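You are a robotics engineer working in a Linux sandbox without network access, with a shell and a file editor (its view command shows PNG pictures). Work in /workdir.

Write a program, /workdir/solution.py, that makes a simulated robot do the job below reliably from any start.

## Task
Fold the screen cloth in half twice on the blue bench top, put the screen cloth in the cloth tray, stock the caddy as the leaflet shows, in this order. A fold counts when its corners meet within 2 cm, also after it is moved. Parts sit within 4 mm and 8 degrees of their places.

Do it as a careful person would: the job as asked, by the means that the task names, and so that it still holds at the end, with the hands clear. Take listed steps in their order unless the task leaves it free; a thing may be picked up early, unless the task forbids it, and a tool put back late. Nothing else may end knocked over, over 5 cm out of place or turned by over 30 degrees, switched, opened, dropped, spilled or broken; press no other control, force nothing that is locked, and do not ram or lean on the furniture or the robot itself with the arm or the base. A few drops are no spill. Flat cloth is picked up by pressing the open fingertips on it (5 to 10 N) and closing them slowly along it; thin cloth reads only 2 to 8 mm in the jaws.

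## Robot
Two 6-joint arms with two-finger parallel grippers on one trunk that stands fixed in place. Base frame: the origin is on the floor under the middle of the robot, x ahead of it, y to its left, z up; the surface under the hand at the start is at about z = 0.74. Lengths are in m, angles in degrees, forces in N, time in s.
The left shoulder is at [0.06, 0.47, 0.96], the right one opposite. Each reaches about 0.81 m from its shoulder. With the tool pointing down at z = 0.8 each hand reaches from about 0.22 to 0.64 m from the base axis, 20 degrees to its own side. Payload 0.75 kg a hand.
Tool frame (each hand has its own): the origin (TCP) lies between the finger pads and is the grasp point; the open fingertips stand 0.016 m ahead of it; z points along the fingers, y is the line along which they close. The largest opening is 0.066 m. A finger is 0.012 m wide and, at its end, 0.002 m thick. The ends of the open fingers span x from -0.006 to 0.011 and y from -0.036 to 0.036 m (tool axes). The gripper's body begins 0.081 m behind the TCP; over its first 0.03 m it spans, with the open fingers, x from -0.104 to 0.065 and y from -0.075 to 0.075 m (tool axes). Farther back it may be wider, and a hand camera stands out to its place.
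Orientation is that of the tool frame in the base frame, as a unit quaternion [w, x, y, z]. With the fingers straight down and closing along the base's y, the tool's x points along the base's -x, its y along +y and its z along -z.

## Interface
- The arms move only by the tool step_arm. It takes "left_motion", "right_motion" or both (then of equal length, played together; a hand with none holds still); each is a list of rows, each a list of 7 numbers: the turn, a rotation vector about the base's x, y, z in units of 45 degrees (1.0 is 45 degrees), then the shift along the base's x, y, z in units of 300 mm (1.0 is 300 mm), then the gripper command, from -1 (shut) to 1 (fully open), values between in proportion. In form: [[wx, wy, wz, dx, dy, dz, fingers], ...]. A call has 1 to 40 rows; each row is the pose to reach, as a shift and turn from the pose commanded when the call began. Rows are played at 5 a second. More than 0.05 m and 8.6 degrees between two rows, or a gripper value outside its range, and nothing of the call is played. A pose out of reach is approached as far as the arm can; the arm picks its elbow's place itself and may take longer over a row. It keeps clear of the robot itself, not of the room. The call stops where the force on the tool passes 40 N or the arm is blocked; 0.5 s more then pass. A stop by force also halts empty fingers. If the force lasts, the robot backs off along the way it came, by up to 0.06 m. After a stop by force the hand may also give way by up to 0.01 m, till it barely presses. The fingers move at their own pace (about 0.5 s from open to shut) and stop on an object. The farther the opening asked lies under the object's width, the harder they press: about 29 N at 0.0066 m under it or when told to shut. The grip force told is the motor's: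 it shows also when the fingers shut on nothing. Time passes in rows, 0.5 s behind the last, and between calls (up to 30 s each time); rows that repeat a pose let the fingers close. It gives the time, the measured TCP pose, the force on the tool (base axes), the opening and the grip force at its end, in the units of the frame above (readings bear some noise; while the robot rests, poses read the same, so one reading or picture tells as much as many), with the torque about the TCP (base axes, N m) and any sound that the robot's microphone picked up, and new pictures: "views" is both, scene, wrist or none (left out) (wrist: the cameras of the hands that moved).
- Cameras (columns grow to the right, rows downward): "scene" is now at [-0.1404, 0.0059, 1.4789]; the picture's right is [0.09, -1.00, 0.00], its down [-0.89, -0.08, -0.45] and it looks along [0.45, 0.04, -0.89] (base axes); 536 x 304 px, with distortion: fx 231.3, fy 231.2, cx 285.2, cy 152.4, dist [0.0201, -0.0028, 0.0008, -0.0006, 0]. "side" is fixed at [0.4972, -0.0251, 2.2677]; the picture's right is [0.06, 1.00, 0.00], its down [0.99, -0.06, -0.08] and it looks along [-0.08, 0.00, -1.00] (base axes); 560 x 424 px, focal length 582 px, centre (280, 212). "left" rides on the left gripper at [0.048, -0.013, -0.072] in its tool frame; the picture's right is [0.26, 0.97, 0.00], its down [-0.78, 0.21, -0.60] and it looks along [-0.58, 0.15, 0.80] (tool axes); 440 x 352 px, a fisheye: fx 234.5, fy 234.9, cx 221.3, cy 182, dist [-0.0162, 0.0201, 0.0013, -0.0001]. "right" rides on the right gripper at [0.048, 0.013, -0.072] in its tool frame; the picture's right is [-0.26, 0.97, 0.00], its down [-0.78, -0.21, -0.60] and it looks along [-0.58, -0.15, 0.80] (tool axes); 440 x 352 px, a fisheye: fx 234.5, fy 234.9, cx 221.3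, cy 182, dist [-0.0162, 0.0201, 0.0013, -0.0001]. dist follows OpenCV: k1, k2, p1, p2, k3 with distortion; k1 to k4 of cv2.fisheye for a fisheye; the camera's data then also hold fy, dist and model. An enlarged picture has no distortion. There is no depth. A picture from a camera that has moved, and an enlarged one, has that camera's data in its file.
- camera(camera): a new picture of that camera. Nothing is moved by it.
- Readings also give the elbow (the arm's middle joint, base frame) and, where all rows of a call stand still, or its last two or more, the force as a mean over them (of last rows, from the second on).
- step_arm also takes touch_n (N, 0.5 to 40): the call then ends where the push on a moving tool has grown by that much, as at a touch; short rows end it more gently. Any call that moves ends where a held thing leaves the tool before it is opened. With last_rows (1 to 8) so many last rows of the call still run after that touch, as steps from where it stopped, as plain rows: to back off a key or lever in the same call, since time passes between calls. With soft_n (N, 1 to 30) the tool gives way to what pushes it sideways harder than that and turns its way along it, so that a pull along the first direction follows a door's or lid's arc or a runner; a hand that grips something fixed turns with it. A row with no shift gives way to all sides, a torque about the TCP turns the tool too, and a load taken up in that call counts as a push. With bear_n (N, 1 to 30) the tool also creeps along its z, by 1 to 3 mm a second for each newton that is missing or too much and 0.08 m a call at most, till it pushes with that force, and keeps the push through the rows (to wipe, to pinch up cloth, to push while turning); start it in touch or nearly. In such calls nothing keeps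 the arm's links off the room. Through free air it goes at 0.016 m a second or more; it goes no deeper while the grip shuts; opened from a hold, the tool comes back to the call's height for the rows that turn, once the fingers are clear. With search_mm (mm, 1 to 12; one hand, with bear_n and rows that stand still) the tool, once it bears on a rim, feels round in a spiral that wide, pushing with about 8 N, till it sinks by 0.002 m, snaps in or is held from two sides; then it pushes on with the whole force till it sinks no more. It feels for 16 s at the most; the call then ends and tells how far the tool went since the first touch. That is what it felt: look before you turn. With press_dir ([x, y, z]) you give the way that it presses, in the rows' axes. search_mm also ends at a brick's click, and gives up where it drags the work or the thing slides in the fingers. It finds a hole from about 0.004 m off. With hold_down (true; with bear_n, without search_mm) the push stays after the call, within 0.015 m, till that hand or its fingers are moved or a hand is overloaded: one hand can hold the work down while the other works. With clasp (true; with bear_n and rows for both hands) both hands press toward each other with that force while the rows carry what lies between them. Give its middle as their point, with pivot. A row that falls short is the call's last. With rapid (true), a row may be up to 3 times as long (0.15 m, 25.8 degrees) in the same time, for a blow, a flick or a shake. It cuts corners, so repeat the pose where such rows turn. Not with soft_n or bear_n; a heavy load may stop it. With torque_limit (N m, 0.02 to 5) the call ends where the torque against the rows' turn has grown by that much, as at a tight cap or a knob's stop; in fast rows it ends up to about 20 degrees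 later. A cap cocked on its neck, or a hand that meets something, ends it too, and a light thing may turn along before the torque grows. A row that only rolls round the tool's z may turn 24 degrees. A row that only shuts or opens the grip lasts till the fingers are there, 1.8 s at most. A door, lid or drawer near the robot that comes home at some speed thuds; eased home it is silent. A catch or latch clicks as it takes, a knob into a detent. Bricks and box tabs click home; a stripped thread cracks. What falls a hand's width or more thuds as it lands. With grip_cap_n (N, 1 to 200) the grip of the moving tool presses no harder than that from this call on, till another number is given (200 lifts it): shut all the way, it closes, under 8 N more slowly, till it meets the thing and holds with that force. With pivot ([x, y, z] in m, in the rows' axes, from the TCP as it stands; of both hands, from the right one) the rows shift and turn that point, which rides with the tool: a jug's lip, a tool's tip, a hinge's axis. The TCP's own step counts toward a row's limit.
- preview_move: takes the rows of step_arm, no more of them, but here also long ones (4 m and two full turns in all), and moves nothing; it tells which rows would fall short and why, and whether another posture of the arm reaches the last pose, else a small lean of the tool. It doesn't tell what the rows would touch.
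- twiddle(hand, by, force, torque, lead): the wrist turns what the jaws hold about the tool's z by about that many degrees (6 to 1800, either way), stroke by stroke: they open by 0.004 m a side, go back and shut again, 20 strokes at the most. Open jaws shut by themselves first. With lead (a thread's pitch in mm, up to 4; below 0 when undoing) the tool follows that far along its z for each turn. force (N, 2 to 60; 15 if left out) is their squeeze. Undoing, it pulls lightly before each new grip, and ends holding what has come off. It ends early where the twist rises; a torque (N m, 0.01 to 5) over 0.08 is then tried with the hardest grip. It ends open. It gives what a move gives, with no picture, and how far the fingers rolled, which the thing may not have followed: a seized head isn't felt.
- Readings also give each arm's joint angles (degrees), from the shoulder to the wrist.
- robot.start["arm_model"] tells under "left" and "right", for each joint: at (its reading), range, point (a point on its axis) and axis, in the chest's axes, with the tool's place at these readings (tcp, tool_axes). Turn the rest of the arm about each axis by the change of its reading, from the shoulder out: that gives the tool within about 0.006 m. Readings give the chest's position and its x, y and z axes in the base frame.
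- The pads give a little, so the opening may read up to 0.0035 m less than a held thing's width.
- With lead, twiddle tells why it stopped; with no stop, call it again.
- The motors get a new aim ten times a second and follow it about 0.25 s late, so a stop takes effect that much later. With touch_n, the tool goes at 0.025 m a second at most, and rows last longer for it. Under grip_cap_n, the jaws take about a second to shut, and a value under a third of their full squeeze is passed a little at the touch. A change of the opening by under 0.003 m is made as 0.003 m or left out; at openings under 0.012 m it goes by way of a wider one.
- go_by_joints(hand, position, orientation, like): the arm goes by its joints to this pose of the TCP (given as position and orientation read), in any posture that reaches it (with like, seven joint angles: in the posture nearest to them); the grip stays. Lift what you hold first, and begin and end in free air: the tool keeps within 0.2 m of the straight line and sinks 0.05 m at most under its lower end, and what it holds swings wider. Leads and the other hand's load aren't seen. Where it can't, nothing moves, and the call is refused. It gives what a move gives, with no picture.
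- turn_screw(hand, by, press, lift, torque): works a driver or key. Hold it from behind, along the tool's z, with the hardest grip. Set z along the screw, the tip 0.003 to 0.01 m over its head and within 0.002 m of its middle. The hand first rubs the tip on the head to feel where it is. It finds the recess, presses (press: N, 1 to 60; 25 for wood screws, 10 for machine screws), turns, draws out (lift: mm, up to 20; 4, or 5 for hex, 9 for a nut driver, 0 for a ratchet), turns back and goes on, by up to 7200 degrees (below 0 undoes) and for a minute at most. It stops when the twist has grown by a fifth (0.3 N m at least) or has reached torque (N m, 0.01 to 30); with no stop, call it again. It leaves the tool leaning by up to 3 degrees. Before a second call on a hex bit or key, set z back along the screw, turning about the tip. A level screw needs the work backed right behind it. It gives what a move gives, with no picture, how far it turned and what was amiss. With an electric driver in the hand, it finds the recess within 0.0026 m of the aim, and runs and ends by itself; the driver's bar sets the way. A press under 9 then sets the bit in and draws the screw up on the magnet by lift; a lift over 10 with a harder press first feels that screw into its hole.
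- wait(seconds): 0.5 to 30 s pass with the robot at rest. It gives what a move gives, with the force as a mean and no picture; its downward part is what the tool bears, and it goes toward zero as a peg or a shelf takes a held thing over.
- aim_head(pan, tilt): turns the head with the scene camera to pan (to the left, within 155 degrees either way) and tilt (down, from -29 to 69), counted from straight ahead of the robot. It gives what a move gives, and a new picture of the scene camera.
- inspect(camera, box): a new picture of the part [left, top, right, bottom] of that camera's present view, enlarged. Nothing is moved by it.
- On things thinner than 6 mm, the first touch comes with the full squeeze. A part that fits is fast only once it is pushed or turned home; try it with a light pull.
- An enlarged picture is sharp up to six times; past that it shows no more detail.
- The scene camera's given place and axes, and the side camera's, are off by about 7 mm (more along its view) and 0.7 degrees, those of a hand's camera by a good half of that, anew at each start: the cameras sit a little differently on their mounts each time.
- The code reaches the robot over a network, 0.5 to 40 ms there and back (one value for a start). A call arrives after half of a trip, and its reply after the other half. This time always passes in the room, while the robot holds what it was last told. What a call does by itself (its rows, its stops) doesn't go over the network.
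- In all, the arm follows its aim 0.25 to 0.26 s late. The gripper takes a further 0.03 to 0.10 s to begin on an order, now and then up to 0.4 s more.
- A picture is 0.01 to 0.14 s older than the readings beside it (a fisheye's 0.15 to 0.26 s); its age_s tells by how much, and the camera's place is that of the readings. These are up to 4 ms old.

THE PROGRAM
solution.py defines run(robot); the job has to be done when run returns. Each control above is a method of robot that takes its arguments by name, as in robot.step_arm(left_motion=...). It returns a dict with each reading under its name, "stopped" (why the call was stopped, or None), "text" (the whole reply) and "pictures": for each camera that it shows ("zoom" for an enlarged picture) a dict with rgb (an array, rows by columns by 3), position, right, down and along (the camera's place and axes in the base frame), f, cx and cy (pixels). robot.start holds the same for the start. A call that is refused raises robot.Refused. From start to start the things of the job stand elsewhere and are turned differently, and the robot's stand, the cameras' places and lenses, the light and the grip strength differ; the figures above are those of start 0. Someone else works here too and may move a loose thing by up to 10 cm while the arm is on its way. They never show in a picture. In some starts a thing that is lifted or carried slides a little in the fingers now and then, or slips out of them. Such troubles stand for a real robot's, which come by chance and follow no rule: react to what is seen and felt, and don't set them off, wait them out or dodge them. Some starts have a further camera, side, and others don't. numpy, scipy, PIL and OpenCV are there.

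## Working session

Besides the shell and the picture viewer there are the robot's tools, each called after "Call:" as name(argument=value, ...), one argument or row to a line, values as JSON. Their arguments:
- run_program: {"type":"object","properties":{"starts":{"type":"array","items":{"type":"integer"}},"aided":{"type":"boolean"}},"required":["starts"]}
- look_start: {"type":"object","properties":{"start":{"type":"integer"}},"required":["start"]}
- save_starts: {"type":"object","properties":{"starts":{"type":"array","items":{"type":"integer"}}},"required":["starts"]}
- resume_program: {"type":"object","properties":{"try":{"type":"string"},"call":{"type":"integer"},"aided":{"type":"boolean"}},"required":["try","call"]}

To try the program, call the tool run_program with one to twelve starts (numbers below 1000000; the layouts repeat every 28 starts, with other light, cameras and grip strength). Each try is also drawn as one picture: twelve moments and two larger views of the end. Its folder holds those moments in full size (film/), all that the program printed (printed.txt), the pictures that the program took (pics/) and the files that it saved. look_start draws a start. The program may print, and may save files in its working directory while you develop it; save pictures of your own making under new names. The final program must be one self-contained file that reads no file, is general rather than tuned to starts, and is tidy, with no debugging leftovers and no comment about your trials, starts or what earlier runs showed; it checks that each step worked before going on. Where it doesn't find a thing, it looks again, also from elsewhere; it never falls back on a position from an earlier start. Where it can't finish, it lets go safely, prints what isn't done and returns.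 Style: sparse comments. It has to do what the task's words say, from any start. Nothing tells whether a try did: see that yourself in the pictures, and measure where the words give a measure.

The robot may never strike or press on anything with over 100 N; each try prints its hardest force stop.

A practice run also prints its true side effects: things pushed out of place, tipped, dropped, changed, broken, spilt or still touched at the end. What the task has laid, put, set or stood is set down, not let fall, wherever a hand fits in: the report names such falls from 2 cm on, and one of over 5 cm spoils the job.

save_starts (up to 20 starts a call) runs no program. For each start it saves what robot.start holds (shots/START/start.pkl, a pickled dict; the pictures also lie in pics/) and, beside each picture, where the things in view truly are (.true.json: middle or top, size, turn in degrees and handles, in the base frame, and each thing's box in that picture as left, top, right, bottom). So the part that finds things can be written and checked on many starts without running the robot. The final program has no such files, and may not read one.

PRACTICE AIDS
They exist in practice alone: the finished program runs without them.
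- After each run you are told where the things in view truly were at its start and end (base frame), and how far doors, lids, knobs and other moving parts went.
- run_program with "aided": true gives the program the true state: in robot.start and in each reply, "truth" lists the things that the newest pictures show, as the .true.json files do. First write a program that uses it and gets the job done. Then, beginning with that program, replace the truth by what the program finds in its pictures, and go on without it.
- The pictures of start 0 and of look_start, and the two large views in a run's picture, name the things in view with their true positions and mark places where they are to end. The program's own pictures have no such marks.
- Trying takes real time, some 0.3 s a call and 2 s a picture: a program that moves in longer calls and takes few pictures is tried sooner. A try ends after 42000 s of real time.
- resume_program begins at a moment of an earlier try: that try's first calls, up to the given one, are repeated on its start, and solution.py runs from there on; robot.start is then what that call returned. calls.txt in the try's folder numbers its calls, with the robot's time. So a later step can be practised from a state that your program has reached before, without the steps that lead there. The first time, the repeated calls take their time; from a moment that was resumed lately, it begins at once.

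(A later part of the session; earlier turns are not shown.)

```bash
cd /workdir && wc -l src/*.py exp/h1.py exp/dbg.py && cat tools/mk.sh mk.sh 2>/dev/null
```

```text
  170 src/a_base.py
  280 src/b_rig.py
   53 src/c_room.py
  120 src/c_see.py
  251 src/c_things.py
  169 src/d_bench.py
  210 src/e_parts.py
  381 src/f_cloth.py
   51 src/g_run.py
   67 exp/h1.py
   23 exp/dbg.py
 1775 total
#!/bin/sh
cd /workdir; cat src/[a-g]_*.py exp/dbg.py exp/h1.py "$@" > solution.py; python3 tools/lint.py
```

```bash
cd /workdir && cat src/a_base.py src/b_rig.py
```

```text
"""Fold the screen cloth twice, lay it in its tray and stock the cleaning caddy."""
import cv2
import numpy as np
from scipy.ndimage import gaussian_filter1d
from scipy.optimize import least_squares
from scipy.spatial import cKDTree
from scipy.spatial.transform import Rotation

HANDS = ("left", "right")
BENCH = 0.74
CLOTH_Z = BENCH + 0.001
CLOTH_SIDE = 0.30
TIP = 0.016
PAD_X = 0.003
FULL_GAP = 0.066
STIFFNESS = 1300
UP = np.array([0.0, 0.0, 1.0])


class Failed(Exception):
    pass


def norm(v):
    return np.linalg.norm(v, axis=-1)


def unit(v):
    v = np.asarray(v, float)
    return v / (norm(v)[..., None] + 1e-12)


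def left_of(v):
    return np.stack([-v[..., 1], v[..., 0]], -1)


def cross2(a, b):
    return a[..., 0] * b[..., 1] - a[..., 1] * b[..., 0]


def bearing(v):
    return np.degrees(np.arctan2(v[..., 1], v[..., 0]))


def toward(degrees):
    return np.stack([np.cos(np.radians(degrees)), np.sin(np.radians(degrees))], -1)


def wrap(degrees):
    return (degrees + 180) % 360 - 180


def at(xy, z):
    xy = np.asarray(xy, float)[..., :2]
    return np.concatenate([xy, np.broadcast_to(z, xy.shape[:-1])[..., None]], -1)


def turn(v):
    return cv2.Rodrigues(np.asarray(v, float))[0]


def turn_of(R):
    return Rotation.from_matrix(R).as_rotvec()


def axes(pose):
    """A pose is x, y, z, heading of the tool's -x, tilt of the fingers toward it, roll."""
    h, t, r = np.radians(pose[3:6])
    return turn([0, 0, h]) @ turn([0, -t, 0]) @ turn([r, 0, 0]) @ np.diag([-1.0, 1.0, -1.0])


def pose_of(p, R):
    h, t, r = Rotation.from_matrix(R @ np.diag([-1.0, 1.0, -1.0])).as_euler("ZYX", degrees=True)
    return np.array([*p, h, -t, r])


def raised(pose, by):
    return np.asarray(pose, float) + [0, 0, by, 0, 0, 0]


def rigid_fit(a, b):
    """Angle in degrees and shift that lay the plane points a on b."""
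    a0, b0 = a - a.mean(0), b - b.mean(0)
    angle = np.degrees(np.arctan2(cross2(a0, b0).sum(), (a0 * b0).sum()))
    return angle, b.mean(0) - spun(a.mean(0), angle)


def spun(xy, degrees):
    xy, way = np.asarray(xy), toward(degrees)
    return xy[..., :1] * way + xy[..., 1:] * left_of(way)


class View:
    """A picture with its lens; p and R are the camera's calibrated place and axes."""

    def __init__(self, picture, owner):
        self.owner = owner
        self.rgb = np.asarray(picture["rgb"], np.float32)
        self.f = np.array([picture["f"], picture.get("fy", picture["f"])])
        self.centre = np.array([picture["cx"], picture["cy"]])
        self.lens, self.dist = picture.get("model"), picture.get("dist")
        R = Rotation.from_matrix(np.array([picture[k] for k in ("right", "down", "along")]).T).as_matrix()
        self.given = self.p, self.R = np.array(picture["position"], float), R
        self.size = np.array(self.rgb.shape[1::-1])
        self.likeness = {}

    def bend(self, d):
        x, y, z = d[..., 0], d[..., 1], d[..., 2]
        if self.lens == "fisheye":
            r = np.hypot(x, y) + 1e-12
            t = np.arctan2(r, z)
            return d[..., :2] * (t * np.polyval([*self.dist[::-1], 1], t * t) / r)[..., None]
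        z = np.maximum(z, 1e-3)
        a, b = x / z, y / z
        if self.dist is None:
            return np.stack([a, b], -1)
        k1, k2, p1, p2, k3 = self.dist
        r2 = np.minimum(a * a + b * b, 4)
        m = 1 + r2 * (k1 + r2 * (k2 + r2 * k3))
        return np.stack([a * m + 2 * p1 * a * b + p2 * (r2 + 2 * a * a),
                         b * m + 2 * p2 * a * b + p1 * (r2 + 2 * b * b)], -1)

    def pixel(self, points):
        return self.centre + self.f * self.bend((np.asarray(points) - self.p) @ self.R)

    def rays(self, pixels):
        want = (np.asarray(pixels, float) - self.centre) / self.f
        guess = want.copy()
        for _ in range(8):
            if self.lens == "fisheye":
                t = norm(guess)[..., None] + 1e-12
                d = np.concatenate([guess / t * np.sin(t), np.cos(t)], -1)
            else:
                d = at(guess, 1.0)
            guess += want - self.bend(d)
        return unit(d)

    def ground(self, pixels, z):
        return meet_level(self.p, self.R, self.rays(pixels), z)

    def shows(self, pixels, margin=2):
        return ((pixels >= margin) & (pixels < self.size - 1 - margin)).all(-1)


def meet_level(p, R, rays, z):
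    d = rays @ R.T
    return p[:2] + d[..., :2] * ((z - p[2]) / np.minimum(d[..., 2], -1e-3))[..., None]


def sample(image, pixels, outside=0.0):
    flat = np.asarray(pixels, np.float32).reshape(-1, 2)
    n = len(flat)
    grid = np.concatenate([flat, np.zeros((1024 - n % 1024, 2), np.float32)]).reshape(-1, 1024, 2)
    out = cv2.remap(image, grid, None, cv2.INTER_LINEAR, borderValue=(outside,) * 4)
    return out.reshape((-1,) + image.shape[2:])[:n].reshape(pixels.shape[:-1] + image.shape[2:])


def blur(image, sigma):
    return cv2.GaussianBlur(np.asarray(image, np.float32), (0, 0), sigma)


def disc(radius):
    return cv2.getStructuringElement(cv2.MORPH_ELLIPSE, (2 * radius + 1,) * 2)


def grown(mask, radius):
    change = cv2.dilate if radius > 0 else cv2.erode
    return change(mask.astype(np.uint8), disc(abs(radius))) > 0


class Arm:
    JOINTS = [0, 1, 3, 4, 5, 6]
    REACH = 0.592
    SAG = np.radians([0, -3.0, -1.27, -2.0, -0.95, 0])
    STICK = np.radians([[0.18, 0.33, 0.21, 0.16, 0.23, 0.21], [0, 1.82, 0.84, 0, 0, 0]])

    def __init__(self, start, hand):
        model, chest = start["arm_model"][hand], np.array(start["chest position"])
        self.home = np.radians(model["at"])[self.JOINTS]
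        self.range = np.radians(model["range"])[self.JOINTS] + [0.025, -0.025]
        self.points = np.array(model["point"])[self.JOINTS] + chest
        self.dirs = unit(np.array(model["axis"])[self.JOINTS])
        self.tcp = np.array(model["tcp"]) + chest
        self.tool = Rotation.from_matrix(np.array(model["tool_axes"]).T).as_matrix()
        self.shoulder = self.points[1].copy()
        self.hand_length = norm(self.tcp - self.points[4])
        self.aim, self.doubt = None, 0.0
        self.order = float(np.clip(start[hand + "_finger_gap"], 0, FULL_GAP))

    def chain(self, q):
        R, t, points, dirs = np.eye(3), np.zeros(3), [], []
        for point, axis, angle in zip(self.points, self.dirs, q - self.home):
            points.append(R @ point + t)
            dirs.append(R @ axis)
            Q = turn(dirs[-1] * angle)
            R, t = Q @ R, Q @ (t - points[-1]) + points[-1]
        return R @ self.tcp + t, R @ self.tool, np.array(points), np.array(dirs)

    def forward(self, q):
        return self.chain(q)[:2]

    def inverse(self, p, R, q, reach=REACH + 0.012):
        wrist = p - R[:, 2] * self.hand_length - self.points[1]
        p = p - unit(wrist) * max(0.0, norm(wrist) - reach)
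        for _ in range(40):
            here, now, points, dirs = self.chain(q)
            miss = np.r_[p - here, turn_of(R @ now.T)]
            if np.abs(miss).max() < 2e-5:
                break
            J = np.c_[np.cross(dirs, here - points), dirs].T
            step = np.linalg.solve(J.T @ J + 1e-6 * np.eye(6), J.T @ miss)
            q = q + step / max(1.0, np.abs(step).max() / 0.3)
        return q

    def band(self, q):
        """A joint rests while its aim leads it by its sag, give or take its friction; both grow with the lever."""
        tcp, _, points, dirs = self.chain(q)
        lever = (np.cross(UP, np.array([tcp, points[4], points[4], tcp, tcp, tcp]) - points) * dirs).sum(1)
        return self.SAG * lever, self.STICK[0] + self.STICK[1] * np.abs(lever)

    def aimed(self, q):
        return self.inverse(*self.aim, q)

    def guess_aim(self, q, sagged):
        self.aim, self.doubt = self.forward(q + sagged * self.band(q)[0]), 4.0

    def learn_aim(self, q, expected):
        """Corrects the reckoned aim by how far the joints are from where they should have come to rest."""
        limit = np.radians(0.4 + self.doubt)
        gain = self.doubt / (self.doubt + 1)
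        self.aim = self.forward(self.aimed(q) + gain * np.clip(q - expected, -limit, limit))
        self.doubt = gain + 0.03

    def stretch(self, pose):
        return norm(pose[:3] - axes(pose)[:, 2] * self.hand_length - self.shoulder)

    def outward(self, xy):
        return bearing(np.asarray(xy)[..., :2] - self.shoulder[:2])

    def unwound(self, pose):
        """The same pose, its heading counted the way that the wrist can roll to it."""
        pose = np.array(pose, float)
        out = self.outward(pose)
        pose[3] = out + wrap(pose[3] - out)
        return pose


class Calibration:
    """Errors of the scene camera, the joints and the hand cameras, fitted to all that was seen."""
    SPAN = {"scene": slice(0, 6), "left": slice(6, 21), "right": slice(21, 36)}
    HAND_SPREAD = np.r_[[0.005] * 3, np.radians([0.4] * 3 + [1.5, 1, 1, 3, 3, 2]), [0.008] * 3]
    SPREAD = np.r_[[0.009] * 3, np.radians([0.7] * 3), HAND_SPREAD, HAND_SPREAD]

    def __init__(self, arms):
        self.arms, self.x, self.terms = arms, np.zeros(36), []

    def joint_error(self, hand, x=None):
        x = (self.x if x is None else x)[self.SPAN[hand]]
        arm = self.arms[hand]
        return x[6:12], x[12:] + arm.tcp - arm.forward(arm.home + x[6:12])[0]

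    def carried(self, hand, q, p, R, x=None):
        """Where something truly is that the readings at joints q put at p, R."""
        offset, shift = self.joint_error(hand, x)
        (a, A), (b, B) = self.arms[hand].forward(q), self.arms[hand].forward(q + offset)
        return B @ A.T @ (p - a) + b + shift, B @ A.T @ R

    def mounted(self, view, x):
        (p, R), error = view.given, x[self.SPAN[view.owner]]
        return p + R @ error[:3], R @ turn(error[3:6])

    def camera(self, view, x):
        p, R = self.mounted(view, x)
        return (p, R) if view.owner == "scene" else self.carried(view.owner, view.q, p, R, x)

    def place(self, view):
        view.p, view.R = self.camera(view, self.x)
        if view.owner != "scene":
            view.tool = self.carried(view.owner, view.q, *view.read_tool)
        return view

    def add_tips(self, view, tips, pixels):
        p, R = view.read_tool
        points, rays = p + tips @ R.T, view.rays(pixels)

        def miss(x):
            c, C = self.mounted(view, x)
            return np.cross(unit((points - c) @ C), rays)[:, :2].ravel() / 0.004
        self.terms.append(((view.owner,), miss))

    def add_shared(self, view, pixels, scene, scene_pixels, z, spread, across=None):
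        """Points on a level that both views show; with across, only that direction is known."""
        rays, scene_rays = view.rays(pixels), scene.rays(scene_pixels)

        def miss(x):
            d = meet_level(*self.camera(view, x), rays, z) - meet_level(*self.camera(scene, x), scene_rays, z)
            return (d.ravel() if across is None else (d * across).sum(1)) / spread
        self.terms.append(((view.owner, "scene"), miss))

    def solve(self, rounds=4):
        for _ in range(rounds):
            H, g = np.eye(36), self.x / self.SPREAD
            for owners, miss in self.terms:
                r = miss(self.x)
                J = np.zeros((len(r), 36))
                for i in np.concatenate([np.arange(36)[self.SPAN[o]] for o in owners]):
                    x = self.x.copy()
                    x[i] += 1e-3 * self.SPREAD[i]
                    J[:, i] = (miss(x) - r) / 1e-3
                w = 1 / (1 + (r / 1.5) ** 2)
                H, g = H + J.T @ (J * w[:, None]), g + J.T @ (r * w)
            self.x = self.x - np.linalg.solve(H, g) * self.SPREAD
        for hand, arm in self.arms.items():
            arm.shoulder = arm.points[1] + self.joint_error(hand)[1]


class Rig:
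    """The robot in calibrated poses, with the sag and friction of its joints made up for."""

    def __init__(self, robot):
        self.robot, self.reading = robot, dict(robot.start)
        self.arms = {hand: Arm(robot.start, hand) for hand in HANDS}
        self.calibration = Calibration(self.arms)
        self.whole, self.head = View(robot.start["pictures"]["scene"], "scene"), None
        for hand, arm in self.arms.items():
            arm.guess_aim(self.joints(hand), 0.8)

    def take(self, reply):
        self.reading.update(reply)
        return reply

    def read_tool(self, hand):
        w, x, y, z = self.reading[hand + "_orientation"]
        return np.array(self.reading[hand + "_position"]), Rotation.from_quat([x, y, z, w]).as_matrix()

    def joints(self, hand):
        rough = np.radians(self.reading[hand + "_joint angles"])[Arm.JOINTS]
        return self.arms[hand].inverse(*self.read_tool(hand), rough)

    def pose(self, hand):
        true = self.calibration.carried(hand, self.joints(hand), *self.read_tool(hand))
        return self.arms[hand].unwound(pose_of(*true))

    def gap(self, hand):
        return self.reading[hand + "_finger_gap"]

    def aim_head(self, pan, tilt):
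        if self.head != (pan, tilt):
            self.head = pan, tilt
            self.whole = View(self.take(self.robot.aim_head(pan=pan, tilt=tilt))["pictures"]["scene"], "scene")

    def scene(self):
        self.whole = View(self.robot.camera(camera="scene")["pictures"]["scene"], "scene")
        return self.calibration.place(self.whole)

    def zoom(self, points):
        """An enlarged scene picture that holds these points."""
        pixels = self.calibration.place(self.whole).pixel(np.reshape(points, (-1, 3)))
        size = self.whole.size
        half = size / 2 * np.clip(((np.ptp(pixels, axis=0) + 6) / size).max(), 1 / 6, 1)
        middle = np.clip((pixels.min(0) + pixels.max(0)) / 2, half, size - half)
        box = [int(v) for v in np.r_[middle - half, middle + half]]
        return self.calibration.place(View(self.robot.inspect(camera="scene", box=box)["pictures"]["zoom"], "scene"))

    def wrist(self, hand, box=None):
        if box is None:
            view = View(self.robot.camera(camera=hand)["pictures"][hand], hand)
        else:
            view = View(self.robot.inspect(camera=hand, box=[int(v) for v in box])["pictures"]["zoom"], hand)
        view.q, view.read_tool, view.gap = self.joints(hand), self.read_tool(hand), self.gap(hand)
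        return self.calibration.place(view)

    def send(self, steps, **options):
        """Plays rows of turn (radians), shift and opening, keeping track of the aims; False if they were cut short."""
        motions = {hand + "_motion": np.c_[rows[:, :3] / (np.pi / 4), rows[:, 3:6] / 0.3,
                                           np.clip(2 * rows[:, 6] / FULL_GAP - 1, -1, 1)].tolist() for hand, rows in steps.items()}
        reply = self.take(self.robot.step_arm(**motions, **options))
        short = "approached as far as" in reply["text"]
        for hand, arm in self.arms.items():
            if hand in steps:
                last = steps[hand][-1]
                arm.aim, arm.order = (arm.aim[0] + last[3:6], turn(last[:3]) @ arm.aim[1]), last[6]
            if reply["stopped"] or short and hand in steps:
                arm.guess_aim(self.joints(hand), 0 if reply["stopped"] else 1)
        return not (reply["stopped"] or short)

    def move(self, paths, gaps=None, pace=0.03, rest=1, **options):
        """Leads each hand through its poses, all in step; False if the way was cut short."""
        paths = {h: np.array([self.pose(h)] + [self.arms[h].unwound(p) for p in np.reshape(path, (-1, 6))])
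                 for h, path in paths.items()}
        spans = np.max([[norm(np.diff(p[:, :3], axis=0)), norm(np.diff(p[:, 3:], axis=0)) * 0.005] for p in paths.values()], axis=0)
        counts = (np.maximum(spans[0] / pace, spans[1] / 0.0275)).astype(int) + 1
        marks = np.concatenate([k + np.linspace(0, 1, n + 1)[1:] for k, n in enumerate(counts)])
        ease = [0.45, 0.13] if spans[:, -1].max() / counts[-1] > 0.009 else []
        marks = np.r_[marks[:-1], marks[-1] - np.array(ease + [0] * (rest + 1)) / counts[-1]]
        for hand, gap in (gaps or {}).items():
            self.arms[hand].order = gap
        for part in np.array_split(marks, (len(marks) + 39) // 40):
            steps, expected = {}, {}
            for hand, path in paths.items():
                poses = np.array([np.interp(part, np.arange(len(path)), column) for column in path.T]).T
                steps[hand], expected[hand] = self.rows(hand, poses)
            if not self.send(steps, **options):
                return False
        for hand, q in expected.items():
            self.arms[hand].learn_aim(self.joints(hand), q)
        return True

    def rows(self, hand, poses):
        """Rows that bring the hand to these poses, and the joint angles that they should end in."""
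        arm, q, rows = self.arms[hand], self.joints(hand), []
        offset, shift = self.calibration.joint_error(hand)
        sag, friction = arm.band(q)
        lead, expected, step = arm.aimed(q) - q - sag, q, np.zeros(6)
        for pose in poses:
            q_next = np.clip(arm.inverse(pose[:3] - shift, axes(pose), q + offset, Arm.REACH + 0.003) - offset, *arm.range.T)
            sag, friction = arm.band(q_next)
            lead, q = np.clip(lead + 30 * (q_next - q), -friction, friction), q_next
            expected = np.clip(expected, q + lead - friction, q + lead + friction)
            p, R = arm.forward(q + sag + lead)
            change = np.r_[turn_of(R @ arm.aim[1].T @ turn(step[:3]).T), p - arm.aim[0] - step[3:]]
            change /= max(1.0, norm(change[:3]) / np.radians(8.4), norm(change[3:]) / 0.049)
            step = np.r_[turn_of(turn(change[:3]) @ turn(step[:3])), step[3:] + change[3:]]
            rows.append([*step, arm.order])
        return np.array(rows), expected

    def push(self, steps, **options):
        """Plain rows of turn (degrees), shift and opening, which keep whatever the hand bears on."""
        return self.send({hand: np.reshape(rows, (-1, 7)) * np.r_[[np.pi / 180] * 3, [1] * 4] for hand, rows in steps.items()}, **options)

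    def press(self, goals, force):
        """Lowers hands that are on their way down till they bear on what lies under them; True if all do."""
        free = {hand: np.clip(self.reading[hand + "_force"][2], 2, 7) for hand in goals}
        for _ in range(12):
            steps = {}
            for hand, goal in goals.items():
                pose, load = self.pose(hand), self.reading[hand + "_force"][2] - free[hand]
                if load < force - 1.5:
                    fall = max(0, pose[2] - goal[2]) * (load < 2) + (force - load) / STIFFNESS * 0.8
                    level = np.degrees(turn_of(axes(goal) @ axes(pose).T)) * [0.5, 0.5, 0]
                    steps[hand] = [*np.clip(level, -0.5, 0.5), 0, 0, -min(fall, 0.006), self.arms[hand].order]
            if not steps or not self.push(steps):
                return not steps
        return False

    def grip(self, gaps, rows=1, rest=0, **options):
        steps = {hand: np.r_[np.linspace(self.arms[hand].order, gap, rows + 1)[1:], [gap] * rest] for hand, gap in gaps.items()}
        return self.send({hand: np.c_[np.zeros((len(step), 6)), step] for hand, step in steps.items()}, **options)
```

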